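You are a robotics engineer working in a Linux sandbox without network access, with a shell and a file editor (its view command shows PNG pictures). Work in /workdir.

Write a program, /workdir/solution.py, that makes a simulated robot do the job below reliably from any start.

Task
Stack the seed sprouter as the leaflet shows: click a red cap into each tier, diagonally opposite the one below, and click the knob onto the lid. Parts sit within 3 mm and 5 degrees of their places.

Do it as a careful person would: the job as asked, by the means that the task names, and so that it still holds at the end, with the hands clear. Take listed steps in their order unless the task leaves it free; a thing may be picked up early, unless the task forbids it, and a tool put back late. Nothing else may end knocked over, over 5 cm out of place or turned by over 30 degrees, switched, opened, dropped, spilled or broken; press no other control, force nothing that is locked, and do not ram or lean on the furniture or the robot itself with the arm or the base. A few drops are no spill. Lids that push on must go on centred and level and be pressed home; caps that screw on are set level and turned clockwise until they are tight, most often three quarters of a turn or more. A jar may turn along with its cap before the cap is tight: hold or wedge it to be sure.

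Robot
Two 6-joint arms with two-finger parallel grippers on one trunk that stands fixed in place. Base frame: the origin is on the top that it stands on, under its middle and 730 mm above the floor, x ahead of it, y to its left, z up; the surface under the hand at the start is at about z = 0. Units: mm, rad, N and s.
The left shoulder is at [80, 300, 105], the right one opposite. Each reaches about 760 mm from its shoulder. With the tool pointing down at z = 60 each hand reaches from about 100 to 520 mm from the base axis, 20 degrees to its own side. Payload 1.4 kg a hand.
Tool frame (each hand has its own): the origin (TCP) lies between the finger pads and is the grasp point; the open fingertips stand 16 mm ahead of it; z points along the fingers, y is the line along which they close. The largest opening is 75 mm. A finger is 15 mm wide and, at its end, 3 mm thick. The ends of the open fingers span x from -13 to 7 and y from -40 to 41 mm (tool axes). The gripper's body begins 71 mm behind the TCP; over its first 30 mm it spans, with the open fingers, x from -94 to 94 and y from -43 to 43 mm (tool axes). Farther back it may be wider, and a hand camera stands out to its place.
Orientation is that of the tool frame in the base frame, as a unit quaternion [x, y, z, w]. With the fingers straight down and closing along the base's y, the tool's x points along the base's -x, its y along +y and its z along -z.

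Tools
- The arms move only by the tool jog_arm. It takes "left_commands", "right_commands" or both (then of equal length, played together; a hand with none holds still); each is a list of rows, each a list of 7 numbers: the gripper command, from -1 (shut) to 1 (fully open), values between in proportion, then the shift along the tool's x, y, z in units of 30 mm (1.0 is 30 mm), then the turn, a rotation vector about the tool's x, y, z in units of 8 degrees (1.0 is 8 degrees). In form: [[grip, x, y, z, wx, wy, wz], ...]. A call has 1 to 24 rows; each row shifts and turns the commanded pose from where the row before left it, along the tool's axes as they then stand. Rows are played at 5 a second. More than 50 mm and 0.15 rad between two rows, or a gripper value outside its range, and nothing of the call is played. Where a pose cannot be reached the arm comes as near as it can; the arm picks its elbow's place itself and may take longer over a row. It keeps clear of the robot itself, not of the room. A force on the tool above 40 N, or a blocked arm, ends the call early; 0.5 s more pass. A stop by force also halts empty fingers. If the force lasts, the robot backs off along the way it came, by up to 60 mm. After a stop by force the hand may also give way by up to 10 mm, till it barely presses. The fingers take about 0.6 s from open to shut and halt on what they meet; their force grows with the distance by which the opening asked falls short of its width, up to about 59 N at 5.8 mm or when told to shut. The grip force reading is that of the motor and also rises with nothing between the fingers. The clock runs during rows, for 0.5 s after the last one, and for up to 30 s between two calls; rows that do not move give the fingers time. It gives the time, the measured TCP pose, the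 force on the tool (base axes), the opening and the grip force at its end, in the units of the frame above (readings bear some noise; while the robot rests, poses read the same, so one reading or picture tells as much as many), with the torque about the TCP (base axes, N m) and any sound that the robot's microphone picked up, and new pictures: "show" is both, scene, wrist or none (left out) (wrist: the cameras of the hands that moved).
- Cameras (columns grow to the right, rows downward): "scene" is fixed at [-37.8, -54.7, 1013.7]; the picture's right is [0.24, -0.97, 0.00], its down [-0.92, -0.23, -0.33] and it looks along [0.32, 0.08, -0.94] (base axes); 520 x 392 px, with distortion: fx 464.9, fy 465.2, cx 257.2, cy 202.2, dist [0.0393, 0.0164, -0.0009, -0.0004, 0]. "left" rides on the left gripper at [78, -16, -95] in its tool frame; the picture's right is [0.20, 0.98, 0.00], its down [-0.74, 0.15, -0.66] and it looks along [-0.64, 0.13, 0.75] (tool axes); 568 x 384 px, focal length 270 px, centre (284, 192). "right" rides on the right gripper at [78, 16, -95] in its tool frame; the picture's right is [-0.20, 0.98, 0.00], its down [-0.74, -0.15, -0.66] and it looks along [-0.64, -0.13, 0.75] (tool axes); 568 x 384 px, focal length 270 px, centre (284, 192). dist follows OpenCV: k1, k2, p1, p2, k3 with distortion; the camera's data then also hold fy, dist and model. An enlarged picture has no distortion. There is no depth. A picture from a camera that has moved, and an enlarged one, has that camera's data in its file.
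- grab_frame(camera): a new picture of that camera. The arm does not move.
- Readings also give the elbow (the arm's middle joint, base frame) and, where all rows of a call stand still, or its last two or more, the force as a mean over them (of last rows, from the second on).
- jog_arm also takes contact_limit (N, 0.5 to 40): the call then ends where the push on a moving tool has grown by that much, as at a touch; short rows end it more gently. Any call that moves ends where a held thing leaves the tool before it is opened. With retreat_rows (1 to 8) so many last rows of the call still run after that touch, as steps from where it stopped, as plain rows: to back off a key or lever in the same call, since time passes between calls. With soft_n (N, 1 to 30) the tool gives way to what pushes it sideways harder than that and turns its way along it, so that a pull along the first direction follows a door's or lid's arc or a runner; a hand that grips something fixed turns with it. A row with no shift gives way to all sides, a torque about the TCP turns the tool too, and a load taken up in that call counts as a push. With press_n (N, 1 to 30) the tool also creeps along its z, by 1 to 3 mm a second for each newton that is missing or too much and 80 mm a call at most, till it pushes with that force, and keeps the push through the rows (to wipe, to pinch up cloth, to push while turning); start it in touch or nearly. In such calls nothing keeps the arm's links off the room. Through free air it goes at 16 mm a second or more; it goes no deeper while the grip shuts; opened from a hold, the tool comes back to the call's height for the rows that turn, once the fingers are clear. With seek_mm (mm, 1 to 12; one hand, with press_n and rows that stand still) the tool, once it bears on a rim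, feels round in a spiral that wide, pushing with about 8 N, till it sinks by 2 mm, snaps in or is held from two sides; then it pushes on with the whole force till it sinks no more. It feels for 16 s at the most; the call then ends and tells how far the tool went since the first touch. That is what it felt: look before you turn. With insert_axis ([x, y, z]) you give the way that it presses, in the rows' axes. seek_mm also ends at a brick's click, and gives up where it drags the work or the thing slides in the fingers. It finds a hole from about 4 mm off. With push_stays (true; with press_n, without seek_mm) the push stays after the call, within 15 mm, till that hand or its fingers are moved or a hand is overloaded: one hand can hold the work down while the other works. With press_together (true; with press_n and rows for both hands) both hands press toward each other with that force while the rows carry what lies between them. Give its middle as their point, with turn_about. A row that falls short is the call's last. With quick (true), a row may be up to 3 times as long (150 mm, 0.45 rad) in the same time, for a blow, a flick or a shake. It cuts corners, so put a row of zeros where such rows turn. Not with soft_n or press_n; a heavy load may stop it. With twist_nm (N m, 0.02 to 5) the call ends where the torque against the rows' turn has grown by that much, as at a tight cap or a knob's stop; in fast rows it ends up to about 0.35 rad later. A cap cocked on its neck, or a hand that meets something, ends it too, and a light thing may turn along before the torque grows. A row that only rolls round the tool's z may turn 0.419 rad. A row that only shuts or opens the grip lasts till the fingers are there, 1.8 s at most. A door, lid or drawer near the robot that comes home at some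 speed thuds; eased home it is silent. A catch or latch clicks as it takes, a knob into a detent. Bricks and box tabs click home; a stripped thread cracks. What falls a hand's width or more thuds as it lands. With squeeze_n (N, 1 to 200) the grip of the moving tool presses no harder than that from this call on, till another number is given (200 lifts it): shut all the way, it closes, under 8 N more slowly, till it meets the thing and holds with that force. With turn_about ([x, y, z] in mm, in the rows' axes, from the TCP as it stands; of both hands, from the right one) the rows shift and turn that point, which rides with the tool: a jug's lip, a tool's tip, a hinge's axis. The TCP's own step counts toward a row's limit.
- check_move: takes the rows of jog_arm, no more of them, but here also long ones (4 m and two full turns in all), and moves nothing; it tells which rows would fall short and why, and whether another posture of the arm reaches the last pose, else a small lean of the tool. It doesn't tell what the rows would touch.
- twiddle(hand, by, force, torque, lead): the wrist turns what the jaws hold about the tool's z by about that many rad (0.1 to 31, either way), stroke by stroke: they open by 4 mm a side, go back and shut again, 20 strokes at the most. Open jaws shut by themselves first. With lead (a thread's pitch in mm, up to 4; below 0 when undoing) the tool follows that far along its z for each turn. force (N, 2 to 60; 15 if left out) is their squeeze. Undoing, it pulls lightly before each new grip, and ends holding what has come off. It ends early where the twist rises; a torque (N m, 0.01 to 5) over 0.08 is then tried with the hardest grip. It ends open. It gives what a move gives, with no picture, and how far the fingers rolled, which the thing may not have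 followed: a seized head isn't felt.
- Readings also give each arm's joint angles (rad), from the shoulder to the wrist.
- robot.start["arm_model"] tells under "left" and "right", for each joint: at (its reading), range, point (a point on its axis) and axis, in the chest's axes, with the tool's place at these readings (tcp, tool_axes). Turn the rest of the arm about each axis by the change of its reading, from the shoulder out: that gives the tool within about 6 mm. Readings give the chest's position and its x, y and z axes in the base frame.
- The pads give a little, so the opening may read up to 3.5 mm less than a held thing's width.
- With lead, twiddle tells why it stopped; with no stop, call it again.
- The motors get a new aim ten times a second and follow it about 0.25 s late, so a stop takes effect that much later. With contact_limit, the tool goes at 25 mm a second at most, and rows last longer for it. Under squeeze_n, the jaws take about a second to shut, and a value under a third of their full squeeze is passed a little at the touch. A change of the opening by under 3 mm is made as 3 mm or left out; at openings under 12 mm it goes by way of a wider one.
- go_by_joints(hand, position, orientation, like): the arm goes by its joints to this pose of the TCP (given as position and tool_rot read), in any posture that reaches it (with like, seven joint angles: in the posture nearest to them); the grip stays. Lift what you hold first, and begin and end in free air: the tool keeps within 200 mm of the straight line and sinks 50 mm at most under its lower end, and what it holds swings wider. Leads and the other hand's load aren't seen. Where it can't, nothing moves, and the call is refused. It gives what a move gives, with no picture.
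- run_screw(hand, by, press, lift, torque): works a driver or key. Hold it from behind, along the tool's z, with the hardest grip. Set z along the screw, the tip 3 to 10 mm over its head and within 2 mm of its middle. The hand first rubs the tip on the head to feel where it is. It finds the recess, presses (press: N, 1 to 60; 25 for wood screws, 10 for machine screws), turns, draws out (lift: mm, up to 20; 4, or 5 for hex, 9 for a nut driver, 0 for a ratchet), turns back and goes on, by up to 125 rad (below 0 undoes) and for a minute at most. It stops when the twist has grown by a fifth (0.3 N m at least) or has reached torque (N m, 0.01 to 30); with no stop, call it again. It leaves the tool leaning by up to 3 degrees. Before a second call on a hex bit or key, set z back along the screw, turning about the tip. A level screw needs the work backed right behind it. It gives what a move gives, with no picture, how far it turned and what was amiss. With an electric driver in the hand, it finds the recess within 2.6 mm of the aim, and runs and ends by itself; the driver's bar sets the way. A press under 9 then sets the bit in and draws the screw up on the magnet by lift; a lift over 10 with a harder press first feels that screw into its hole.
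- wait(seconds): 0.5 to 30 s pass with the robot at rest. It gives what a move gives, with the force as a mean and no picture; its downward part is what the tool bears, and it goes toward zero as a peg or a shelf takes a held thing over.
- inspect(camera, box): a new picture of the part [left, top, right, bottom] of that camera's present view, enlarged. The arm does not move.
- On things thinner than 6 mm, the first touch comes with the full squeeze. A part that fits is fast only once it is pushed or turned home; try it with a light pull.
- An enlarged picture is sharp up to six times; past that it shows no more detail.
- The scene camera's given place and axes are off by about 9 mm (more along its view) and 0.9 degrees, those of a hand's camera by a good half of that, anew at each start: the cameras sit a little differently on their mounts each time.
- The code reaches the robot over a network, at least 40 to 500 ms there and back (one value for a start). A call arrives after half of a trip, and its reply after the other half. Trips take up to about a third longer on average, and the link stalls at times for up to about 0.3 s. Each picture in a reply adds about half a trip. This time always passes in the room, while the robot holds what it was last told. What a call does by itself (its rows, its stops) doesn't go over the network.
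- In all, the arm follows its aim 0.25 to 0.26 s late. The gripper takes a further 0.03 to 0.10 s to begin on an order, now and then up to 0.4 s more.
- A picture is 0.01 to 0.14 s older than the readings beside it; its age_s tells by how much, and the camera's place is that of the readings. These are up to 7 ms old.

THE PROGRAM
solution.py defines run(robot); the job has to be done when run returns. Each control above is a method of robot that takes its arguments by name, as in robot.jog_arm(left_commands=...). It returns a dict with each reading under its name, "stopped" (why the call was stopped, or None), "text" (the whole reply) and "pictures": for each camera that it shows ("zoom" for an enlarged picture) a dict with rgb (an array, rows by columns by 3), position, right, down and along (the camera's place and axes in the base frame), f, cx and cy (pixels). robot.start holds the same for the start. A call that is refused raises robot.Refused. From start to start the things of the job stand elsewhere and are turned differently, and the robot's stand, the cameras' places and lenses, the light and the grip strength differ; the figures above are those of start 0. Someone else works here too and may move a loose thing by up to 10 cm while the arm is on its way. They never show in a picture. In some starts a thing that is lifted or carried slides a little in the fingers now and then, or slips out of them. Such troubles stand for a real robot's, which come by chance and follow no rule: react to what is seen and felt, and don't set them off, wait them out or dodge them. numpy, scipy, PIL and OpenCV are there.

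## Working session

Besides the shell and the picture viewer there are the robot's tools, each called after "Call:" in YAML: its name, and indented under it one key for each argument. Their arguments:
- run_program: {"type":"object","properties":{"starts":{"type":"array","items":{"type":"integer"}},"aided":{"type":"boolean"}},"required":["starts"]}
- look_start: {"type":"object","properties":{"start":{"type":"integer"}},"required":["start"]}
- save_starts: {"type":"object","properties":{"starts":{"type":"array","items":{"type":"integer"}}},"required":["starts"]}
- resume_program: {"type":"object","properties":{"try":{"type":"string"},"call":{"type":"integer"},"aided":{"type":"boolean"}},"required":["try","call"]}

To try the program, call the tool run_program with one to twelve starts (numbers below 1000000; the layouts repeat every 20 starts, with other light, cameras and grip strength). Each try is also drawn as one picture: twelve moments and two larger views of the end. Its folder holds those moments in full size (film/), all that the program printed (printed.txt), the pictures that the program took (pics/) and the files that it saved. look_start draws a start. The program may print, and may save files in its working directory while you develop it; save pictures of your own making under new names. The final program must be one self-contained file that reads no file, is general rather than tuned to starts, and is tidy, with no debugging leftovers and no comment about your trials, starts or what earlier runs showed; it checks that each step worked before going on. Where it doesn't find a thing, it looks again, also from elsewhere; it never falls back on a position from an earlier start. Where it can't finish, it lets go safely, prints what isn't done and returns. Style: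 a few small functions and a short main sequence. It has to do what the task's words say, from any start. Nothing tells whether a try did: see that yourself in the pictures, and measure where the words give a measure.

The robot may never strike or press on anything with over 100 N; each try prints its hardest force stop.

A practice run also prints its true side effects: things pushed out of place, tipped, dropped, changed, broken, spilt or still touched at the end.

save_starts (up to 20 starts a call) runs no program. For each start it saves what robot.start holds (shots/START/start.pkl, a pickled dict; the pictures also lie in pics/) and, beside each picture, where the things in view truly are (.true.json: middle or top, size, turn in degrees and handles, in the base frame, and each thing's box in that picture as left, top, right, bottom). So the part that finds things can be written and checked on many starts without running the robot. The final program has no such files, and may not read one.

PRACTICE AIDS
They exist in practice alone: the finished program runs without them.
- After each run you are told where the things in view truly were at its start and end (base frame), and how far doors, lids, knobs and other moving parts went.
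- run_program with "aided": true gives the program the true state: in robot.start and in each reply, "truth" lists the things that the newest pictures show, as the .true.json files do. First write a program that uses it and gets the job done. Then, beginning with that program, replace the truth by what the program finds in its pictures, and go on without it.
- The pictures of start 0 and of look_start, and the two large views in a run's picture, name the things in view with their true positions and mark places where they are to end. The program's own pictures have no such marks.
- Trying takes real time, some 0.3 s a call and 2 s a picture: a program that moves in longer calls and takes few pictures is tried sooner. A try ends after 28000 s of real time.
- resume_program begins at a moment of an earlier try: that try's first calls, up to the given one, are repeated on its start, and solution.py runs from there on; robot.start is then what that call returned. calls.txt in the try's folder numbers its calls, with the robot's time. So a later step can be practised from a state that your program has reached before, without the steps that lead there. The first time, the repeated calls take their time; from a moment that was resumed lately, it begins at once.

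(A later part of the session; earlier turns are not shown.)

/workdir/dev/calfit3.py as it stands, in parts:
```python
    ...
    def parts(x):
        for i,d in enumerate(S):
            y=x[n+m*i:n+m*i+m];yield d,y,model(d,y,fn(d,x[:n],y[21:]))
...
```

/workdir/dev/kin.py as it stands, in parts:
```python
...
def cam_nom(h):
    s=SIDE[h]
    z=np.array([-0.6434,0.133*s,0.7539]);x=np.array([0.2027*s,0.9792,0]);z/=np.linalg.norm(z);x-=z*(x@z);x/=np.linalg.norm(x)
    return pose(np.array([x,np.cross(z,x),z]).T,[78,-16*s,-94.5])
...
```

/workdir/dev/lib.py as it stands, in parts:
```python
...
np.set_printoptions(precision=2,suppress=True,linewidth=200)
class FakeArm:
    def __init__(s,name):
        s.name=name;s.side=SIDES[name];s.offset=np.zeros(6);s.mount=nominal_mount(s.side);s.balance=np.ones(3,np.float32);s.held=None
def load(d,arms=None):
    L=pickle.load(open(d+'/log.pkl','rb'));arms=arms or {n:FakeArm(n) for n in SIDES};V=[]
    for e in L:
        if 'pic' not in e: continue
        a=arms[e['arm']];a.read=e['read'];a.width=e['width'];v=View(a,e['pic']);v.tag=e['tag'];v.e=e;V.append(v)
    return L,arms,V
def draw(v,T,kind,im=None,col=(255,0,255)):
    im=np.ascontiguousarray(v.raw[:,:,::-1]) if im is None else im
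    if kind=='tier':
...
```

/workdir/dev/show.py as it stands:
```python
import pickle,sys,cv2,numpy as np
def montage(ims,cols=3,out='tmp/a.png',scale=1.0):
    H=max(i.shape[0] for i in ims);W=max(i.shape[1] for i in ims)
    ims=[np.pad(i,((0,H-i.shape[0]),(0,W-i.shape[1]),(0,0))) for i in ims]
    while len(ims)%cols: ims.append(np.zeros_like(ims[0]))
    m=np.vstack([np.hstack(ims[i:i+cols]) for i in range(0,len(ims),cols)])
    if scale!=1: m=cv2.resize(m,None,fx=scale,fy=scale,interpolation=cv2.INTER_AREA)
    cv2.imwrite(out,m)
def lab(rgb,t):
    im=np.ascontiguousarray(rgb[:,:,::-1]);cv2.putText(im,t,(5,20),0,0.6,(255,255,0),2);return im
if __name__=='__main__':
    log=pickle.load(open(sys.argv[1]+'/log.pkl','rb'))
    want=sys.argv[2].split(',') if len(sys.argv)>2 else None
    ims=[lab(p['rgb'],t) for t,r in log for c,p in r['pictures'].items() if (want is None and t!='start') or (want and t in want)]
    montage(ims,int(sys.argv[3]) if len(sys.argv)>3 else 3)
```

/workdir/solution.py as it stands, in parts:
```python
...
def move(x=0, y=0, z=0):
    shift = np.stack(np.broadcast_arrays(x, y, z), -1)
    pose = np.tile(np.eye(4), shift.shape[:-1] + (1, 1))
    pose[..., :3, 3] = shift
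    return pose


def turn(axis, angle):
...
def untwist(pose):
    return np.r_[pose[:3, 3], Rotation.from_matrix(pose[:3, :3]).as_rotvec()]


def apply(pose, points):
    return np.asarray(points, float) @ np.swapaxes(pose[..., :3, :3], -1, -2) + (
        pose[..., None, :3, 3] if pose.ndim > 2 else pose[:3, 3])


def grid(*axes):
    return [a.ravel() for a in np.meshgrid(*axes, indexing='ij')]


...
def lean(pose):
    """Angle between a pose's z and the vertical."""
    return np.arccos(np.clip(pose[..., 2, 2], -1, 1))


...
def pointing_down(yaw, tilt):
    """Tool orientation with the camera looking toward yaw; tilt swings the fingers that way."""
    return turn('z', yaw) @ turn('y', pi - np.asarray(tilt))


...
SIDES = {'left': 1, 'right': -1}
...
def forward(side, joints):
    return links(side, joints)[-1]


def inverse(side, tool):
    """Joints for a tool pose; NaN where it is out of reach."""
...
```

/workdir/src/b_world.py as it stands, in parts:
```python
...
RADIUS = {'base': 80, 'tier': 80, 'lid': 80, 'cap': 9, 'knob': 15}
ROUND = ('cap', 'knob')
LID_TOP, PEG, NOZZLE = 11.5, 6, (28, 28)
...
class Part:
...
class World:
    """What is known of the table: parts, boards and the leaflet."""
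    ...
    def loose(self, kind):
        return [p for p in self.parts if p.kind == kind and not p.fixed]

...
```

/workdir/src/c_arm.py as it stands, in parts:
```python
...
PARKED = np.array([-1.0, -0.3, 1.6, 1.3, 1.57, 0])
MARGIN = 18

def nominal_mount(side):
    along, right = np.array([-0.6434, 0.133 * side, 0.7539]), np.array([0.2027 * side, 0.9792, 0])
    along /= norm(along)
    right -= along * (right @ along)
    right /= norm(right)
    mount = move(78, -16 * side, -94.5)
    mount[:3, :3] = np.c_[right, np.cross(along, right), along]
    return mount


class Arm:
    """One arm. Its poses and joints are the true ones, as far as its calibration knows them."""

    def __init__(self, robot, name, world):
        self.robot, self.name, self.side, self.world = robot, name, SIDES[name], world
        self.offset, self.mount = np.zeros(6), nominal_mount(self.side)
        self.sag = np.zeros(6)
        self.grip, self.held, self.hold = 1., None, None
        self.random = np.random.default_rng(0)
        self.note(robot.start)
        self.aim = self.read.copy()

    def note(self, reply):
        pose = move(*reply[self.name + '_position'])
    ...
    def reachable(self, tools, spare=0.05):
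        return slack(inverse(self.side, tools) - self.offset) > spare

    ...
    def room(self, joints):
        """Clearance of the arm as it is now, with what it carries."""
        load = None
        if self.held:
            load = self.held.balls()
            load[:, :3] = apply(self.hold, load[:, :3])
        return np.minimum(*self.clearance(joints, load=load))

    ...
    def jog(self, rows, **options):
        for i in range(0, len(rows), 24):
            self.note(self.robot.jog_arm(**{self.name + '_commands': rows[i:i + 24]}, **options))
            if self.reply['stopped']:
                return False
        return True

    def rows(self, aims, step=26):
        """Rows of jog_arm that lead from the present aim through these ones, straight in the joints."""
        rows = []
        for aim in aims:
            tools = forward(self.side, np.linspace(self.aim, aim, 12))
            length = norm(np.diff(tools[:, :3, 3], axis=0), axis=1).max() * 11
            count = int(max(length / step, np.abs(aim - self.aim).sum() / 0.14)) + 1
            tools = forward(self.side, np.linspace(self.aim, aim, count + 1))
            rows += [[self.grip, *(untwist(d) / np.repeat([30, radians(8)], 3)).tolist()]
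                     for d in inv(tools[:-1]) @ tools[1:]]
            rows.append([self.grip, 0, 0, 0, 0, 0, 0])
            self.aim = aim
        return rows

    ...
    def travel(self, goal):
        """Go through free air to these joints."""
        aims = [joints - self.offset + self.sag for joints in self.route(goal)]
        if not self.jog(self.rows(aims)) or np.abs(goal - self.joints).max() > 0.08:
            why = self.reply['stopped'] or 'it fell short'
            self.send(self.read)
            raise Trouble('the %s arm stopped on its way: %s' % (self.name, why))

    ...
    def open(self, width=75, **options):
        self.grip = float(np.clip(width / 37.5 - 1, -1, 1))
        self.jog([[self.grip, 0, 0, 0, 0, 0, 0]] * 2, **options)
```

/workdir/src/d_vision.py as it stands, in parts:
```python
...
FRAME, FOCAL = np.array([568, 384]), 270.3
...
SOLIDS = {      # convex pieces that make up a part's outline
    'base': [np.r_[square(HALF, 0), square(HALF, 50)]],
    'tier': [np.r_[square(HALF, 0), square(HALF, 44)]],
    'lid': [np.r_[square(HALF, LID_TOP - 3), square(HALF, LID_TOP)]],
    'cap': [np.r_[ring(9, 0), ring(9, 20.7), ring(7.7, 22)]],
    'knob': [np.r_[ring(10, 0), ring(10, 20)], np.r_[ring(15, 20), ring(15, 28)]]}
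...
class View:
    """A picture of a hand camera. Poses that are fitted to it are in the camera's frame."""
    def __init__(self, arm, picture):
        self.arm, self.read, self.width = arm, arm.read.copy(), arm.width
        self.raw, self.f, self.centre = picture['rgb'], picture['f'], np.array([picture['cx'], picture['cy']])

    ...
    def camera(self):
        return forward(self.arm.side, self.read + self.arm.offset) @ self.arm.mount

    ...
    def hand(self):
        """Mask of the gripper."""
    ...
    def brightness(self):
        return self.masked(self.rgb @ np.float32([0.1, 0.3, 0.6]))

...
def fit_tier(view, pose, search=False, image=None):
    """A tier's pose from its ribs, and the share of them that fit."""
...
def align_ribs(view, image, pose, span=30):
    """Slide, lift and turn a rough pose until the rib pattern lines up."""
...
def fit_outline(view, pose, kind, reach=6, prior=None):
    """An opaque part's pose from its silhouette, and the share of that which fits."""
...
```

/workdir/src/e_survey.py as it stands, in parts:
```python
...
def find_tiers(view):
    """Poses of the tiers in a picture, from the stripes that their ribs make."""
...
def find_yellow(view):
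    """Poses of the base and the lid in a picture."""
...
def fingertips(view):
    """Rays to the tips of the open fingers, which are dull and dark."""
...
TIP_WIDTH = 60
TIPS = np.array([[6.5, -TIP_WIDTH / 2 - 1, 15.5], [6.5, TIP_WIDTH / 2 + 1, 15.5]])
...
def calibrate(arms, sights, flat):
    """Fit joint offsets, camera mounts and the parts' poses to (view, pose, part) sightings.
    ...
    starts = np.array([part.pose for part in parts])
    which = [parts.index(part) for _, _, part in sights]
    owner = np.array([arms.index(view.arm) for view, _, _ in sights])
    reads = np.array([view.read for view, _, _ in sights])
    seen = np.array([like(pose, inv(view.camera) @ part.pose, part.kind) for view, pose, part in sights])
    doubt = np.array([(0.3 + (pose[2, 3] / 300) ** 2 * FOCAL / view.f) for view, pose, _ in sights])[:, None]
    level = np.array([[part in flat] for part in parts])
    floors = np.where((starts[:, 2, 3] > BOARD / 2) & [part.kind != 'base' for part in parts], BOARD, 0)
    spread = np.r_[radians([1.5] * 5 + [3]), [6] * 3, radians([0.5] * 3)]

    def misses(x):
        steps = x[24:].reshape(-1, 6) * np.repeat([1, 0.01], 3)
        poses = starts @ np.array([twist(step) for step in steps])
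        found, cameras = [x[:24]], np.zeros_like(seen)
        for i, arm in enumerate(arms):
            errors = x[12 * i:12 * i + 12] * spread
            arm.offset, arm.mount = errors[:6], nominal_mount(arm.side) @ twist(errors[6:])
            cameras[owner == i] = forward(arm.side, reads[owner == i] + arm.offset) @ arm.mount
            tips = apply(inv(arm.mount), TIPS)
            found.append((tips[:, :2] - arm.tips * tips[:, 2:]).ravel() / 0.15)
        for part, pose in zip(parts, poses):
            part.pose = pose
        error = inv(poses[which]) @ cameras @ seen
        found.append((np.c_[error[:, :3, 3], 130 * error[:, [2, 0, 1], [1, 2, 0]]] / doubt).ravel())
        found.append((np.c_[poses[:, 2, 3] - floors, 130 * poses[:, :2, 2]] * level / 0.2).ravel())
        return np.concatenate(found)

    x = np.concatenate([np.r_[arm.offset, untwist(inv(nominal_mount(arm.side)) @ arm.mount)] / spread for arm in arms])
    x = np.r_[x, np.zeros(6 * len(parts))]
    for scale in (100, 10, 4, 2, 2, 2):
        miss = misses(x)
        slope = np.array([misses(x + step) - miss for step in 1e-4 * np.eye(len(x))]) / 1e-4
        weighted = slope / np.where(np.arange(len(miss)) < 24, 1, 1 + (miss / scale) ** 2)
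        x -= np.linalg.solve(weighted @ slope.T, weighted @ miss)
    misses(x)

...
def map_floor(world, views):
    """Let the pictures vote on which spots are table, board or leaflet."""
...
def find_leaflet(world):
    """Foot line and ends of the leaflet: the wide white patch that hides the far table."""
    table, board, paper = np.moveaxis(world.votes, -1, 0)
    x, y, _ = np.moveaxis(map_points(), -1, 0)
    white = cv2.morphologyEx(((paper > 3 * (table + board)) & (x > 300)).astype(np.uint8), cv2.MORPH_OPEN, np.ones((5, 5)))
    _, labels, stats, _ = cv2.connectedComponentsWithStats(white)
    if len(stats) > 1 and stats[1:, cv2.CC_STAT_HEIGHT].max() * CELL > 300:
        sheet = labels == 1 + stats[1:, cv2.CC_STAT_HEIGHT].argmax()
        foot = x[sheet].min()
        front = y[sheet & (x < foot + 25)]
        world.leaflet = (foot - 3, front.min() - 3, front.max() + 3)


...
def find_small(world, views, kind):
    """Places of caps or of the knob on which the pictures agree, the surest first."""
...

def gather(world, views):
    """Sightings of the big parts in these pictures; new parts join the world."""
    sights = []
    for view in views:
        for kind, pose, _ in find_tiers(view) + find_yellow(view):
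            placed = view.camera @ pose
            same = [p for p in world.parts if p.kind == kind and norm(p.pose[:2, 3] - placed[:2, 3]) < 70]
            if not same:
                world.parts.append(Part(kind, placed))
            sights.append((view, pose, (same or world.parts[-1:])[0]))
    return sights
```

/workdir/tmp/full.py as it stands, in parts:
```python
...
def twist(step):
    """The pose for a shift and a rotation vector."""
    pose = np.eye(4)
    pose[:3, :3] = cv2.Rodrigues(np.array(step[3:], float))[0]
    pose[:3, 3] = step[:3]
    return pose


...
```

View /workdir/tmp/a.png

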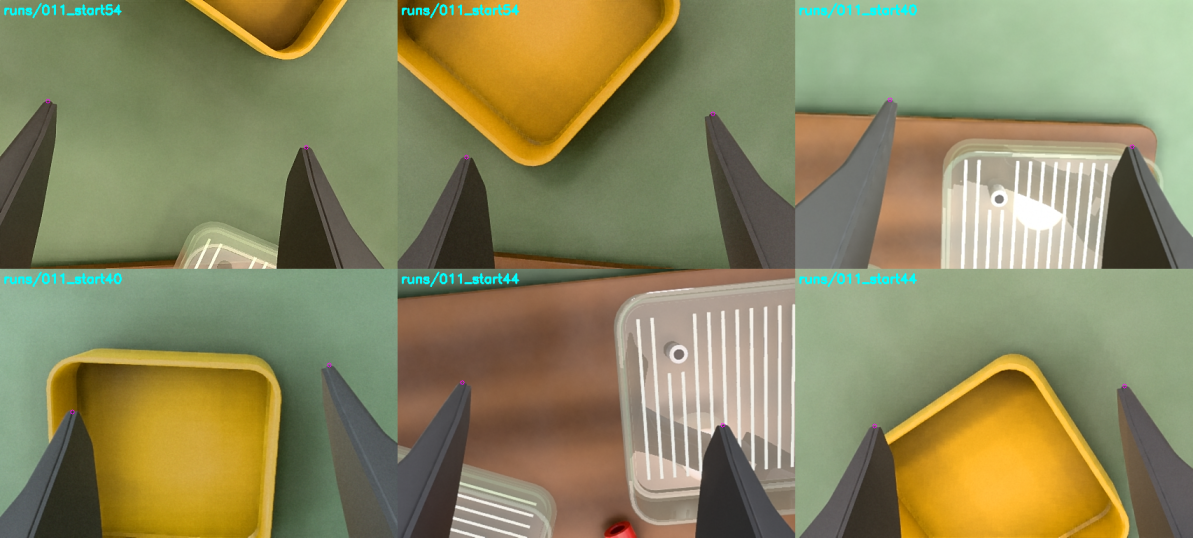

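```bash
cd /workdir; cat > tmp/t.py <<'E'
exec(open('/workdir/dev/lib.py').read())
for n in SIDES:
    D=[]
    for d in sorted(glob.glob('runs/011_*')):
        for e in pickle.load(open(d+'/log.pkl','rb')):
            if e['arm']!=n or e['tag']!='fing': continue
            p=e['pic'];C=move(*p['position']);C[:3,:3]=np.c_[p['right'],p['down'],p['along']]
            D.append(inv(forward(SIDES[n],e['read']))@C)
    D=np.array(D);np.set_printoptions(precision=4);print(n,D.mean(0)[:3,3],D.std(0)[:3,3])
E
python3 tmp/t.py
python3 - <<'E'
import re
s=open('/workdir/src/c_arm.py').read()
s=s.replace("np.array([-0.6434, 0.133 * side, 0.7539]), np.array([0.2027 * side, 0.9792, 0])","np.array([-0.6431, 0.1333 * side, 0.7541]), np.array([0.203 * side, 0.9792, 0])")
s=s.replace("if not self.jog(self.rows(aims)) or","if not self.jog(self.rows(aims) + self.rest(2)) or")
s=s.replace("""            rows.append([self.grip, 0, 0, 0, 0, 0, 0])
""","""            rows += self.rest(1)
""")
s=s.replace("""    def rows(self, aims""","""    def rest(self, count):
        return [[self.grip, 0, 0, 0, 0, 0, 0]] * count

    def rows(self, aims""")
s=s.replace("self.jog([[self.grip, 0, 0, 0, 0, 0, 0]] * 2, **options)","self.jog(self.rest(2), **options)")
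s=s.replace("        self.sag = np.zeros(6)\n","        self.sag, self.balance, self.tips = np.zeros(6), np.ones(3, np.float32), None\n")
open('/workdir/src/c_arm.py','w').write(s)
s=open('/workdir/src/d_vision.py').read()
s=s.replace("""        self.arm, self.read, self.width = arm, arm.read.copy(), arm.width
""","""        camera = move(*picture['position'])
        camera[:3, :3] = np.c_[picture['right'], picture['down'], picture['along']]
        self.arm, self.width, self.read = arm, arm.width, inverse(arm.side, camera @ inv(nominal_mount(arm.side)))
""")
open('/workdir/src/d_vision.py','w').write(s)
s=open('/workdir/src/e_survey.py').read()
s=s.replace("cv2.CC_STAT_HEIGHT","cv2.CC_STAT_WIDTH")
i=s.index("def gather")
s=s[:i]+'''def gather(world, views):
    """Sightings of the big parts in these pictures; the parts join the world."""
    found = [(kind, view, pose, share / norm(pose[:3, 3]) ** 2) for view in views
             for kind, pose, share in find_tiers(view) + find_yellow(view)]
    sights = []
    for kind, view, pose, _ in sorted(found, key=lambda f: -f[3]):
        placed = view.camera @ pose
        near = [p for p in world.parts if p.kind not in ROUND and norm(p.pose[:2, 3] - placed[:2, 3]) < 95]
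        if not near and len(world.loose(kind)) < NEEDED[kind]:
            near = [Part(kind, placed)]
            world.parts += near
        if near and near[0].kind == kind and norm(pose[:3, 3]) < 520:
            sights.append((view, pose, near[0]))
    return sights

'''
open('/workdir/src/e_survey.py','w').write(s)
s=open('/workdir/src/b_world.py').read()
s=s.replace("ROUND = ('cap', 'knob')","NEEDED = {'base': 1, 'tier': 3, 'lid': 1, 'cap': 3, 'knob': 1}\nROUND = ('cap', 'knob')")
open('/workdir/src/b_world.py','w').write(s)
E
cat > src/f_look.py <<'E'

# ---------------------------------------------------------------- looking

def photograph(arm, points=None, margin=12):
    """A picture of the whole view, or enlarged to show these points."""
    low, size = np.zeros(2), FRAME
    if points is not None:
        seen = apply(inv(arm.tool @ arm.mount), points)
        pixels = FRAME / 2 + FOCAL * seen[:, :2] / seen[:, 2:]
        size = FRAME * np.clip(((np.ptp(pixels, axis=0) + 2 * margin * FOCAL / seen[:, 2].mean()) / FRAME).max(), 0.2, 1)
        low = np.clip((pixels.min(0) + pixels.max(0) - size) / 2, 0, FRAME - size)
    return View(arm, arm.robot.inspect(camera=arm.name, box=np.r_[low, low + size].astype(int).tolist())['pictures']['zoom'])


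def corners(part):
    return apply(part.pose, np.concatenate(SOLIDS[part.kind]))


def viewpoints(arm, place, distances, row=95):
    """Joints from which the camera has a free and steep view of a place, and the directions toward it."""
    yaw, tilt, sway, distance = grid(radians(np.arange(0, 360, 15)), radians(np.arange(-30, 41, 10)), radians([-15, 0, 15]), distances)
    tools = pointing_down(yaw, tilt) @ turn('x', sway)
    ray = arm.mount[:3, :3] @ [0, (row - FRAME[1] / 2) / FOCAL, 1]
    rays = tools[:, :3, :3] @ (ray / norm(ray))
    tools[:, :3, 3] = place - rays * distance[:, None] - tools[:, :3, :3] @ arm.mount[:3, 3]
    good = arm.reachable(tools, 0.08) & (rays[:, 2] < -0.6)
    joints, rays, distance = inverse(arm.side, tools[good]), rays[good], distance[good]
    sight = place - rays[:, None] * (np.linspace(0.25, 1, 12) * distance[:, None])[..., None]
    hidden = [p for p in arm.world.parts if norm(p.middle - place) < 30 or p is arm.held]
    good = (arm.room(joints) > MARGIN + 4) & (arm.world.distance(sight, hidden).min(1) > 8) if len(joints) else []
    return joints[good], rays[good]


def sweep(arm, swings, shape):
    """Pictures from high up, as the arm swings round."""
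    views = []
    for swing in swings:
        arm.travel(np.r_[swing, shape])
        views.append(photograph(arm))
    return views


def overview(arm):
    """Sweep over the arm's half of the table, out and back."""
    arm.grip = -1.
    views = sweep(arm, (-0.9, -0.45, -0.05, 0.35, 0.75, 1.15), (-0.25, 1.82, 1.38, 1.95, -1.8))
    views += sweep(arm, (0.45, -0.05, -0.55, -1.05), (0, 1.6, 1.38, 1.15, 1.8))
    return views


def study(arm, parts):
    """Sightings of big parts from very different postures, and of the arm's own fingertips."""
    sights, used, tips = [], [], []
    for part in parts:
        joints = viewpoints(arm, part.middle - [0, 0, 10], (190, 240, 290))[0]
        for turn_number in range(4 if len(joints) else 0):
            novelty = norm((joints[:, None] - np.array(used[-6:] or [arm.joints])) * [1, 1, 1, 1, 1.5, 0.5], axis=-1).min(1)
            used.append(joints[novelty.argmax()])
            arm.travel(used[-1])
            view = photograph(arm, corners(part), 20)
            pose, share = fit_big(view, part)
            if share > 0.6:
                sights.append((view, pose, part))
    return sights


def fit_big(view, part):
    """Refine a big part's rough pose in a picture."""
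    guess = inv(view.camera) @ part.pose
    if part.kind == 'tier':
        image = view.brightness()
        return fit_tier(view, align_ribs(view, image, guess), True, image)
    return fit_outline(view, guess, part.kind, 12)


def know_own_hand(arm, views):
    """Set the white balance by the grey fingers and note where their tips show."""
    grey = np.median([np.median(view.raw[view.hand()], 0) for view in views], 0)
    arm.balance = np.float32(grey.mean() / grey)
    arm.open(TIP_WIDTH)
    tips = []
    for swing in (0.1, 0.35, 0.6):
        arm.travel(np.array([swing, -0.1, 1.8, 1.38, 1.3, 0.9]))
        tips.append(fingertips(photograph(arm, apply(arm.tool, TIPS), 22)))
    arm.tips = np.median(tips, 0)


def survey(world, arms):
    """Find everything and calibrate both arms on the big parts."""
    views = []
    for arm in arms:
        arm.travel(PARKED)
    for arm in arms:
        own = overview(arm)
        know_own_hand(arm, own)
        arm.travel(PARKED)
        views += own
    sights = gather(world, views)
    calibrate(arms, sights, world.loose('base'))
    flat = [p for p in world.parts if lean(p.pose) < radians(3)]
    calibrate(arms, sights, flat)
    map_floor(world, views)
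    find_leaflet(world)
    world.surveyed = True
    for arm in arms:
        arm.grip = -1.
        sights += study(arm, sorted(flat, key=lambda p: norm(p.pose[:2, 3] - [60, 300 * arm.side]))[:3])
        calibrate(arms, sights, flat)
        arm.travel(PARKED)
    world.votes[:] = 0
    map_floor(world, views)
    find_leaflet(world)
    for kind in ROUND:
        world.parts += [Part(kind, move(*place[:2], 5)) for _, place in find_small(world, views, kind)[:NEEDED[kind]]]
    return sights

E
cat > dev/dbg.py <<'E'

import pickle,time
LOG=[];TAG=['']
_photograph=photograph
def photograph(arm,points=None,margin=12):
    return _photograph(arm,points,margin)
class Spy:
    def __init__(s,robot): s.robot=robot;s.start=robot.start;s.Refused=robot.Refused;s.calls=0;s.arms={};s.truth=robot.start.get('truth');s.last=robot.start
    def __getattr__(s,n):
        def f(**k):
            s.calls+=1;r=getattr(s.robot,n)(**k)
            if r.get('truth'): s.truth=r['truth']
            if 'time' in r: s.last=r
            if n=='inspect' and k['camera'] in s.arms:
                a=s.arms[k['camera']]
                LOG.append(dict(tag=sys._getframe(3).f_code.co_name+TAG[0],arm=a.name,read=a.read.copy(),width=a.width,pic=r['pictures']['zoom'],truth=r.get('truth'),call=s.calls,
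                    offset=a.offset.copy(),mount=a.mount.copy(),balance=a.balance,tips=a.tips,parts=[(p.kind,p.pose.copy()) for p in a.world.parts],held=a.held and (a.held.kind,a.hold.copy())))
            if r.get('stopped'): print('  [call',s.calls,n,'stopped:',r['stopped'],']')
            return r
        return f
import sys
def save(): pickle.dump(LOG,open('log.pkl','wb'))
NAMES={'sprouter base':'base','sprouting tier':'tier','sprouter lid':'lid','siphon cap':'cap','sprouter knob':'knob'}
def truth_of(robot,part):
    c=[t for t in (robot.truth or []) if NAMES.get(t['name'])==part.kind]
    return min(c,key=lambda t:norm(part.middle-t['centre'])) if c else None
def dump_state(name,robot,world,arms):
    pickle.dump(dict(calls=robot.calls,parts=[dict(p.__dict__) for p in world.parts],world={k:v for k,v in world.__dict__.items() if k in('surveyed','leaflet','votes','heights')},
      arms=[{k:(world.parts.index(v) if k=='held' and v else v) for k,v in a.__dict__.items() if k not in('robot','world','reply')} for a in arms]),open(name,'wb'))
    print('state',name,'at call',robot.calls)
def load_state(name,robot,world,arms):
    S=pickle.load(open(name,'rb'));world.__dict__.update(S['world']);robot.calls=S['calls']
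    for d in S['parts']:
        p=Part(d['kind'],d['pose']);p.__dict__.update(d);world.parts.append(p)
    for a,d in zip(arms,S['arms']):
        a.__dict__.update(d)
        if a.held is not None: a.held=world.parts[a.held]
E
cat > dev/e6.py <<'E'
def run(robot):
    np.set_printoptions(precision=1,suppress=True,linewidth=200)
    robot=Spy(robot);world=World();arms=[Arm(robot,n,world) for n in SIDES];robot.arms={a.name:a for a in arms}
    try:
        S=survey(world,arms)
        dump_state('s0.pkl',robot,world,arms)
        print('leaflet',np.array(world.leaflet))
        for a in arms: print(np.degrees(a.offset),untwist(inv(nominal_mount(a.side))@a.mount)*np.repeat([1,57.3],3))
        print(' | '.join(f"{p.kind} {p.middle-truth_of(robot,p)['centre']}" for p in world.parts))
        for a in arms:
            a.open(50)
            for p in world.parts:
                if p.kind in ROUND and (p.pose[1,3]>-100)==(a.side>0):
                    J,R=viewpoints(a,p.middle,(150,180))
                    for ang in (0,2.1,4.2):
                        a.travel(J[(R@[np.cos(ang),np.sin(ang),-0.8]).argmax()]);TAG[0]='_'+p.kind
                        photograph(a,corners(p),18)
            a.travel(PARKED)
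    finally: save()
E
cat > dev/mk.sh <<'E'
#!/bin/bash
cd /workdir; cat src/*.py dev/dbg.py "$@" > solution.py; python3 -m py_compile solution.py
E
chmod +x dev/mk.sh; dev/mk.sh dev/e6.py
```

```text
left [ 77.3099 -16.0054 -93.9221] [1.1773 0.46   1.2231]
right [ 77.2561  16.2539 -94.7486] [1.1806 1.2923 0.5481]
```

```bash
cd /workdir; cat > tmp/t.py <<'E'
exec(open('/workdir/dev/lib.py').read())
for d in sorted(glob.glob('runs/011_*'))[:5]:
    o=''
    for n in SIDES:
        D=[]
        for e in pickle.load(open(d+'/log.pkl','rb')):
            if e['arm']!=n: continue
            p=e['pic'];C=move(*p['position']);C[:3,:3]=np.c_[p['right'],p['down'],p['along']]
            D.append(inv(forward(SIDES[n],e['read']))@C)
        D=np.array(D);o+=f"{n} {D.mean(0)[:3,3]} {D.std(0)[:3,3]} "
        if d.endswith('41'): print(D[:,:3,3].T)
    print(o)
E
python3 tmp/t.py; cat runs/011_start41/pics/$(ls runs/011_start41/pics | grep json | sed -n 5p); head -5 runs/011_start41/calls.txt
```

```text
left [ 77.6  -16.11 -94.42] [0.24 0.4  0.15] right [ 77.67  16.57 -94.58] [1.24 0.82 0.54] 
[[ 77.62  77.79  77.95  77.93  77.75  77.6   77.12  77.12  77.07  77.38  76.89  77.44]
 [-16.02 -16.3  -16.86 -16.57 -16.31 -16.52 -15.79 -15.79 -15.61 -15.58 -16.01 -16.29]
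 [-93.96 -94.18 -93.94 -94.53 -94.53 -94.17 -94.27 -94.27 -94.3  -94.66 -94.42 -94.42]]
[[ 79.58  78.85  78.35  77.65  76.98  76.37  77.65  77.65  77.24  76.41  76.26  76.09]
 [ 16.6   17.52  18.16  17.77  17.76  17.47  14.53  14.53  14.26  14.61  15.43  16.54]
 [-93.85 -94.12 -94.48 -94.72 -95.1  -95.32 -94.6  -94.6  -95.   -95.34 -95.13 -95.37]]
left [ 77.47 -16.14 -94.3 ] [0.34 0.39 0.21] right [ 77.42  16.27 -94.8 ] [1.05 1.44 0.47] 
left [ 73.84 -15.5  -90.15] [0.33 0.28 0.26] right [ 77.43  16.13 -94.81] [0.85 1.23 0.32] 
left [ 77.57 -16.24 -94.27] [0.28 0.48 0.2 ] right [ 77.59  15.59 -94.49] [1.72 1.35 0.74] 
left [ 77.57 -16.14 -94.22] [0.35 0.25 0.24] right [ 78.02  16.   -94.29] [1.19 1.46 0.56] 
{"position": [182.9, 541.1, 326.7], "right": [0.8494, 0.4959, 0.1807], "down": [0.4218, -0.8436, 0.3322], "along": [0.3172, -0.206, -0.9257], "f": 270.3, "cx": 284.0, "cy": 192.0, "age_s": 0.019}1 4.3 s jog_arm
2 8.6 s jog_arm
3 13.4 s jog_arm
4 13.6 s inspect
5 15.7 s jog_arm
```

```bash
cd /workdir; cat > tmp/t.py <<'E'
exec(open('/workdir/dev/lib.py').read())
for d in sorted(glob.glob('runs/011_*')):
    o=''
    for n in SIDES:
        A=[];b=[];W=[]
        for e in pickle.load(open(d+'/log.pkl','rb')):
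            if e['arm']!=n: continue
            p=e['pic'];T=forward(SIDES[n],e['read'])
            A.append(np.c_[T[:3,:3],np.eye(3)[:,:2]]);b.append(p['position']-T[:3,3])
        A=np.vstack(A);b=np.concatenate(b);x=np.linalg.lstsq(A,b,rcond=None)[0];o+=f"{n} {x} rms {(A@x-b).std():.2f} "
    r=pickle.load(open(f'shots/{int(d[-2:])-20}/start.pkl','rb'))
    print(d[-2:],o)
for s in range(6):
    r=pickle.load(open(f'shots/{s}/start.pkl','rb'))
    print([ (forward(SIDES[n],np.delete(r[n+'_joint angles'],2))[:3,3]-r[n+'_position']) for n in SIDES])
E
python3 tmp/t.py
```

```text
40 left [ 77.66 -16.15 -94.37  -0.4   -0.06] rms 0.17 right [ 77.75  16.24 -94.51  -0.06  -1.6 ] rms 0.14 
41 left [ 77.54 -16.07 -94.25  -0.27   0.37] rms 0.19 right [ 77.75  16.19 -94.52  -1.68  -0.83] rms 0.15 
42 left [ 73.91 -15.45 -90.09  -0.31   0.34] rms 0.14 right [ 77.7   16.08 -94.57  -1.41  -0.66] rms 0.13 
43 left [ 77.51 -16.16 -94.33   0.47   0.23] rms 0.17 right [ 77.6   16.11 -94.47  -0.75   2.23] rms 0.16 
44 left [ 77.52 -16.17 -94.27   0.28  -0.23] rms 0.19 right [ 77.69  16.14 -94.57   1.64   1.14] rms 0.15 
47 left [ 77.66 -16.22 -94.43  -0.53   0.  ] rms 0.13 right [ 77.69  16.17 -94.64  -0.34  -1.83] rms 0.15 
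51 left [ 77.63 -16.14 -94.37  -0.19  -0.34] rms 0.17 right [ 77.71  16.26 -94.6    1.21  -1.35] rms 0.15 
54 left [ 77.54 -16.16 -94.36   0.39  -0.27] rms 0.14 right [ 77.71  16.11 -94.57   1.35   1.4 ] rms 0.16 
55 left [ 77.57 -16.15 -94.18  -0.45  -0.28] rms 0.13 right [ 78.    16.22 -94.34   0.55  -2.16] rms 0.14 
56 left [ 77.59 -16.19 -94.19  -0.01  -0.33] rms 0.19 right [ 77.69  16.13 -94.43   2.12  -0.26] rms 0.18 
[array([-0.13, -0.1 , -0.18]), array([0.15, 0.51, 0.12])]
[array([ 0.45, -0.42,  0.02]), array([-0.01,  0.16, -0.32])]
[array([-0.18,  0.09, -0.49]), array([0.  , 0.05, 0.05])]
[array([ 0.08, -0.13, -0.06]), array([-0.14,  0.07, -0.2 ])]
[array([ 0.22, -0.01,  0.15]), array([ 0.02,  0.69, -0.08])]
[array([-0.35,  0.15, -0.51]), array([ 0.1 ,  0.51, -0.05])]
```

```bash
cd /workdir; python3 - <<'E'
s=open('/workdir/src/c_arm.py').read()
i=s.index("def nominal_mount");j=s.index("class Arm")
s=s[:i]+s[j:]
s=s.replace("        self.offset, self.mount = np.zeros(6), nominal_mount(self.side)\n","")
s=s.replace("""        self.aim = self.read.copy()

""","""        self.aim, self.offset = self.read.copy(), np.zeros(6)
        picture = robot.start['pictures'][name]
        camera = move(*picture['position'])
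        camera[:3, :3] = Rotation.from_matrix(np.c_[picture['right'], picture['down'], picture['along']]).as_matrix()
        self.mount = self.told_mount = inv(self.tool) @ camera

""",1)
open('/workdir/src/c_arm.py','w').write(s)
s=open('/workdir/src/d_vision.py').read()
i=s.index("        camera = move(*picture");j=s.index("        self.raw, self.f")
s=s[:i]+"        self.arm, self.read, self.width = arm, arm.read.copy(), arm.width\n"+s[j:]
open('/workdir/src/d_vision.py','w').write(s)
s=open('/workdir/src/e_survey.py').read()
s=s.replace("nominal_mount(arm.side)","arm.told_mount")
s=s.replace("[6] * 3, radians([0.5] * 3)]","[6] * 3, radians([0.5] * 3), 1.5, 1.5]")
s=s.replace("x[24:]","x[28:]").replace("x[:24]","x[:28]").replace("< 24, 1","< 28, 1").replace("x[12 * i:12 * i + 12]","x[14 * i:14 * i + 14]").replace("twist(errors[6:])","twist(errors[6:12])")
s=s.replace("cameras[owner == i] = forward(","cameras[owner == i] = move(*errors[12:]) @ forward(").replace("@ arm.mount)] / spread","@ arm.mount), 0, 0] / spread")
open('/workdir/src/e_survey.py','w').write(s)
s=open('/workdir/dev/lib.py').read()
s=s.replace("class FakeArm:","""def nominal_mount(side):
    import kin;return kin.cam_nom('left' if side>0 else 'right')
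class FakeArm:""").replace("s.mount=nominal_mount(s.side)","s.mount=s.told_mount=nominal_mount(s.side)")
s=s.replace("a.width=e['width'];","a.width=e['width']\n        if 'offset' in e:\n            a=FakeArm(e['arm']);a.__dict__.update({k:e[k] for k in('read','width','offset','mount','balance','tips')})\n        ")
open('/workdir/dev/lib.py','w').write(s)
s=open('/workdir/dev/e6.py').read().replace("nominal_mount(a.side)","a.told_mount");open('/workdir/dev/e6.py','w').write(s)
E
dev/mk.sh dev/e6.py
```

```text
(no output)
```

Call:
run_program:
  starts: [54,56,45]
  aided: true

```text
start 54: the program crashed; ended at 146 s after 68 calls; force stops 0; side effects: none; picture: runs/012_start54/film.png
truly, at the start (base frame, mm): sprouter base middle [243.0, -27.0, 25.0], turned -127.0 degrees; sprouting tier middle [259.0, 226.0, 32.0], turned -117.0 degrees; sprouting tier middle [462.0, 314.0, 32.0], turned 1.0 degrees; sprouting tier middle [268.0, -252.0, 32.0], turned -90.0 degrees; sprouter lid middle [460.0, -339.0, 22.0], turned -165.0 degrees; siphon cap middle [359.0, 403.0, 19.0], turned -120.0 degrees; sprouter knob middle [448.0, -127.0, 14.0], turned 141.0 degrees; sprouter tray board middle [345.0, 300.0, 5.0], turned -90.0 degrees; sprouter lid board middle [345.0, -300.0, 5.0], turned -90.0 degrees; leaflet middle [610.0, 0.0, 133.0], turned -90.0 degrees; planter deck middle [250.0, -183.0, -211.0], turned 0.0 degrees; press spring middle [494.0, 489.0, -210.0], turned -90.0 degrees; herb pot board middle [250.0, -399.0, -230.0], turned -90.0 degrees; press bar board middle [562.0, 399.0, -226.0], turned -90.0 degrees; planter deck board middle [250.0, -133.0, -215.0], turned -90.0 degrees; whey pan middle [617.0, 444.0, -216.0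], turned 0.0 degrees
truly, at the end (base frame, mm): sprouter base middle [243.0, -27.0, 25.0], turned -127.0 degrees; sprouting tier middle [259.0, 226.0, 32.0], turned -117.0 degrees; sprouting tier middle [462.0, 314.0, 32.0], turned 1.0 degrees; sprouting tier middle [268.0, -252.0, 32.0], turned -90.0 degrees; siphon cap middle [359.0, 403.0, 19.0], turned -120.0 degrees; sprouter tray board middle [345.0, 300.0, 5.0], turned -90.0 degrees; sprouter lid board middle [345.0, -300.0, 5.0], turned -90.0 degrees
Traceback (most recent call last):
  File "solution.py", line 1000, in run
    S=survey(world,arms)
  File "solution.py", line 949, in survey
    sights += study(arm, sorted(flat, key=lambda p: norm(p.pose[:2, 3] - [60, 300 * arm.side]))[:3])
              ~~~~~^^^^^^^^^^^^^^^^^^^^^^^^^^^^^^^^^^^^^^^^^^^^^^^^^^^^^^^^^^^^^^^^^^^^^^^^^^^^^^^^^
  File "solution.py", line 901, in study
    arm.travel(used[-1])
    ~~~~~~~~~~^^^^^^^^^^
  File "solution.py", line 343, in travel
    raise Trouble('the %s arm stopped on its way: %s' % (self.name, why))
<run_path>.Trouble: the left arm stopped on its way: it fell short

start 56: the program crashed; ended at 145 s after 68 calls; force stops 0; side effects: none; picture: runs/012_start56/film.png
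truly, at the start (base frame, mm): sprouter base middle [255.0, 2.0, 25.0], turned 178.0 degrees; sprouting tier middle [238.0, 311.0, 32.0], turned 79.0 degrees; sprouting tier middle [459.0, 347.0, 32.0], turned 115.0 degrees; sprouting tier middle [263.0, -255.0, 32.0], turned -87.0 degrees; sprouter lid middle [457.0, -343.0, 22.0], turned -47.0 degrees; siphon cap middle [245.0, 441.0, 9.0], turned 106.0 degrees; siphon cap middle [351.0, 433.0, 9.0], turned -2.0 degrees; siphon cap middle [186.0, -406.0, 13.0], turned -176.0 degrees; sprouter knob middle [282.0, -516.0, 14.0], turned 166.0 degrees; sprouter tray board middle [339.0, 301.0, 5.0], turned -89.0 degrees; sprouter lid board middle [342.0, -299.0, 5.0], turned -87.0 degrees; leaflet middle [610.0, 0.0, 133.0], turned -90.0 degrees
truly, at the end (base frame, mm): sprouter base middle [255.0, 2.0, 25.0], turned 178.0 degrees; sprouting tier middle [238.0, 311.0, 32.0], turned 79.0 degrees; sprouting tier middle [459.0, 347.0, 32.0], turned 115.0 degrees; sprouting tier middle [263.0, -255.0, 32.0], turned -87.0 degrees; sprouter lid middle [457.0, -343.0, 22.0], turned -47.0 degrees; siphon cap middle [351.0, 433.0, 9.0], turned -2.0 degrees; siphon cap middle [186.0, -406.0, 13.0], turned -176.0 degrees; sprouter tray board middle [339.0, 301.0, 5.0], turned -89.0 degrees; sprouter lid board middle [342.0, -299.0, 5.0], turned -87.0 degrees
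Traceback (most recent call last):
  File "solution.py", line 1000, in run
    S=survey(world,arms)
  File "solution.py", line 949, in survey
    sights += study(arm, sorted(flat, key=lambda p: norm(p.pose[:2, 3] - [60, 300 * arm.side]))[:3])
              ~~~~~^^^^^^^^^^^^^^^^^^^^^^^^^^^^^^^^^^^^^^^^^^^^^^^^^^^^^^^^^^^^^^^^^^^^^^^^^^^^^^^^^
  File "solution.py", line 901, in study
    arm.travel(used[-1])
    ~~~~~~~~~~^^^^^^^^^^
  File "solution.py", line 342, in travel
    self.send(self.read)
    ~~~~~~~~~^^^^^^^^^^^
  File "solution.py", line 333, in send
    self.note(self.robot.go_by_joints(
              ~~~~~~~~~~~~~~~~~~~~~~~^
  File "solution.py", line 969, in f
    s.calls+=1;r=getattr(s.robot,n)(**k)
                 ~~~~~~~~~~~~~~~~~~^^^^^
Refused: it found no way there; nothing moved

start 45: the program crashed; ended at 138 s after 69 calls; force stops 0; side effects: none; picture: runs/012_start45/film.png
truly, at the start (base frame, mm): sprouter base middle [276.0, -36.0, 25.0], turned 15.0 degrees; sprouting tier middle [268.0, 252.0, 32.0], turned -90.0 degrees; sprouting tier middle [446.0, 291.0, 32.0], turned 176.0 degrees; sprouting tier middle [268.0, -252.0, 32.0], turned -90.0 degrees; sprouter lid middle [472.0, -330.0, 22.0], turned 32.0 degrees; siphon cap middle [162.0, 389.0, 9.0], turned 72.0 degrees; siphon cap middle [379.0, 402.0, 19.0], turned -71.0 degrees; siphon cap middle [155.0, -349.0, 9.0], turned 78.0 degrees; sprouter knob middle [341.0, -392.0, 24.0], turned -124.0 degrees; sprouter tray board middle [345.0, 300.0, 5.0], turned -90.0 degrees; sprouter lid board middle [345.0, -300.0, 5.0], turned -90.0 degrees; leaflet middle [612.0, -14.0, 133.0], turned -90.0 degrees
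truly, at the end (base frame, mm): sprouter base middle [276.0, -36.0, 25.0], turned 15.0 degrees; sprouting tier middle [268.0, 252.0, 32.0], turned -90.0 degrees; sprouting tier middle [446.0, 291.0, 32.0], turned 176.0 degrees; sprouting tier middle [268.0, -252.0, 32.0], turned -90.0 degrees; sprouter lid middle [472.0, -330.0, 22.0], turned 32.0 degrees; siphon cap middle [162.0, 389.0, 9.0], turned 72.0 degrees; siphon cap middle [379.0, 402.0, 19.0], turned -71.0 degrees; siphon cap middle [155.0, -349.0, 9.0], turned 78.0 degrees; sprouter knob middle [341.0, -392.0, 24.0], turned -124.0 degrees; sprouter tray board middle [345.0, 300.0, 5.0], turned -90.0 degrees; sprouter lid board middle [345.0, -300.0, 5.0], turned -90.0 degrees
Traceback (most recent call last):
  File "solution.py", line 1000, in run
    S=survey(world,arms)
  File "solution.py", line 949, in survey
    sights += study(arm, sorted(flat, key=lambda p: norm(p.pose[:2, 3] - [60, 300 * arm.side]))[:3])
              ~~~~~^^^^^^^^^^^^^^^^^^^^^^^^^^^^^^^^^^^^^^^^^^^^^^^^^^^^^^^^^^^^^^^^^^^^^^^^^^^^^^^^^
  File "solution.py", line 901, in study
    arm.travel(used[-1])
    ~~~~~~~~~~^^^^^^^^^^
  File "solution.py", line 343, in travel
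    raise Trouble('the %s arm stopped on its way: %s' % (self.name, why))
<run_path>.Trouble: the left arm stopped on its way: it fell short
```

```bash
cd /workdir; ls runs/012_start56 runs/012_start56/film | head -30; tail -4 runs/012_start56/calls.txt; cat runs/012_start56/printed.txt | head -5; wc -l src/*.py
```

```text
runs/012_start56:
calls.txt
film
film.png
log.pkl
pics
printed.txt
solution.py

runs/012_start56/film:
00_0s.png
01_14s.png
02_25s.png
03_41s.png
04_55s.png
05_65s.png
06_72s.png
07_83s.png
08_99s.png
09_112s.png
10_136s.png
11_145s.png
64 139.1 s jog_arm
65 139.3 s inspect
66 143.3 s jog_arm
67 144.2 s jog_arm
Traceback (most recent call last):
```

View /workdir/runs/012_start56/film.png

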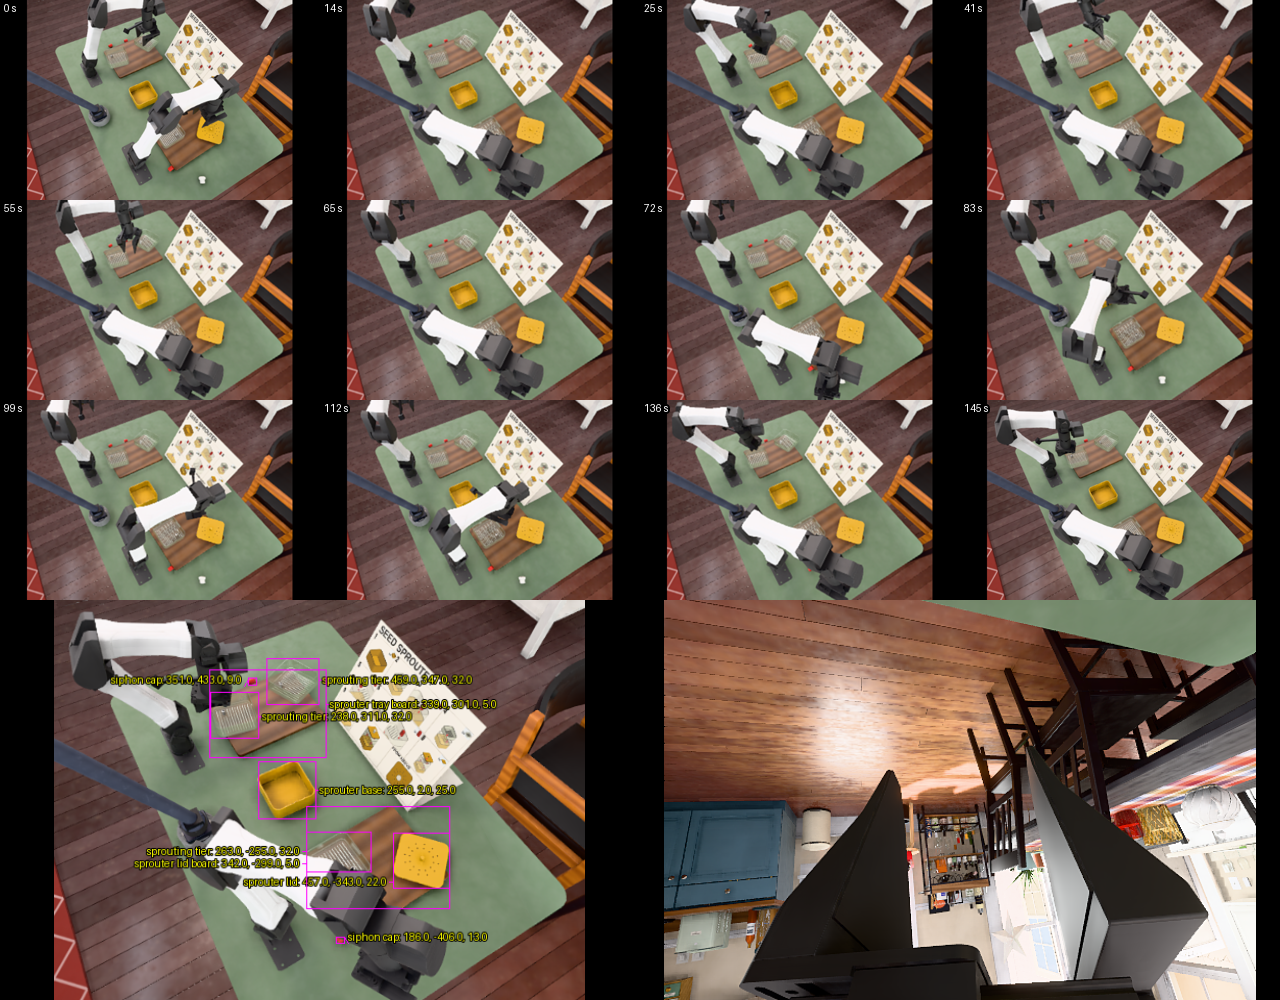

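```bash
cd /workdir; cat > dev/e7.py <<'E'
def run(robot):
    np.set_printoptions(precision=2,suppress=True,linewidth=200)
    world=World();arms=[Arm(robot,n,world) for n in SIDES];rng=np.random.default_rng(0);out=[]
    for a in arms: a.travel(PARKED)
    for a in arms:
        a.travel(np.array([0,-0.3,1.8,1.0,1.57,0]));n=0
        while n<130:
            q=rng.uniform([-1.5,-1.4,1.5,-0.5,0.9,-2],[1.7,0.6,3,1.5,2.25,2]);T=forward(a.side,q)
            if not(20<T[2,3]<260 and T[2,2]<-0.6) or min(np.hypot(T[0,3]-60,T[1,3]-300*a.side),np.hypot(T[0,3],T[1,3]))>170: continue
            Q=np.linspace(a.aim,q,25);P=forward(a.side,Q)
            rows=[[1.,*(untwist(d)/np.repeat([30,radians(8)],3)).tolist()] for d in inv(P[:-1])@P[1:]]
            n+=1
            try: r=robot.check_move(**{a.name+'_commands':rows})
            except robot.Refused as e: print('ref',e);continue
            out.append((a.name,Q,r['text']))
            if len(out)<4: print(q,r['text'][:500])
        a.travel(PARKED)
    pickle.dump(out,open('chk.pkl','wb'))
E
dev/mk.sh dev/e7.py
```

```text
(no output)
```

Call:
run_program:
  starts: [56]

```text
start 56: the program ran to its end; ended at 93 s after 266 calls; force stops 0; side effects: none; picture: runs/013_start56/film.png
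truly, at the start (base frame, mm): sprouter base middle [255.0, 2.0, 25.0], turned 178.0 degrees; sprouting tier middle [238.0, 311.0, 32.0], turned 79.0 degrees; sprouting tier middle [459.0, 347.0, 32.0], turned 115.0 degrees; sprouting tier middle [263.0, -255.0, 32.0], turned -87.0 degrees; sprouter lid middle [457.0, -343.0, 22.0], turned -47.0 degrees; siphon cap middle [245.0, 441.0, 9.0], turned 106.0 degrees; siphon cap middle [351.0, 433.0, 9.0], turned -2.0 degrees; siphon cap middle [186.0, -406.0, 13.0], turned -176.0 degrees; sprouter knob middle [282.0, -516.0, 14.0], turned 166.0 degrees; sprouter tray board middle [339.0, 301.0, 5.0], turned -89.0 degrees; sprouter lid board middle [342.0, -299.0, 5.0], turned -87.0 degrees; leaflet middle [610.0, 0.0, 133.0], turned -90.0 degrees
truly, at the end (base frame, mm): sprouter base middle [255.0, 2.0, 25.0], turned 178.0 degrees; sprouting tier middle [238.0, 311.0, 32.0], turned 79.0 degrees; sprouting tier middle [459.0, 347.0, 32.0], turned 115.0 degrees; sprouting tier middle [263.0, -255.0, 32.0], turned -87.0 degrees; sprouter lid middle [457.0, -343.0, 22.0], turned -47.0 degrees; siphon cap middle [245.0, 441.0, 9.0], turned 106.0 degrees; siphon cap middle [351.0, 433.0, 9.0], turned -2.0 degrees; siphon cap middle [186.0, -406.0, 13.0], turned -176.0 degrees; sprouter tray board middle [339.0, 301.0, 5.0], turned -89.0 degrees; sprouter lid board middle [342.0, -299.0, 5.0], turned -87.0 degrees
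[ 0.47 -0.63  3.    1.46  1.83  0.6 ] left hand would fall short: row 15, 16, 17, 18, 19, 20, 21, 22, 23, 24 (row 15: the arm would meet the robot's body; short by 12.0 mm and 0.035 rad; no clear posture reaches the last pose from here)
[ 0.4  -0.72  2.09  1.28  1.21  0.49] every row is in reach
[ 1.54 -0.48  2.64  0.49  1.61  1.14] left hand would fall short: row 23, 24 (row 23: the arm would meet the robot's body; short by 18.0 mm and 0.035 rad; no clear posture reaches the last pose from here; it does with the tool turned by [-0.489, 0.157, -0.122] rad about the base axes)
```

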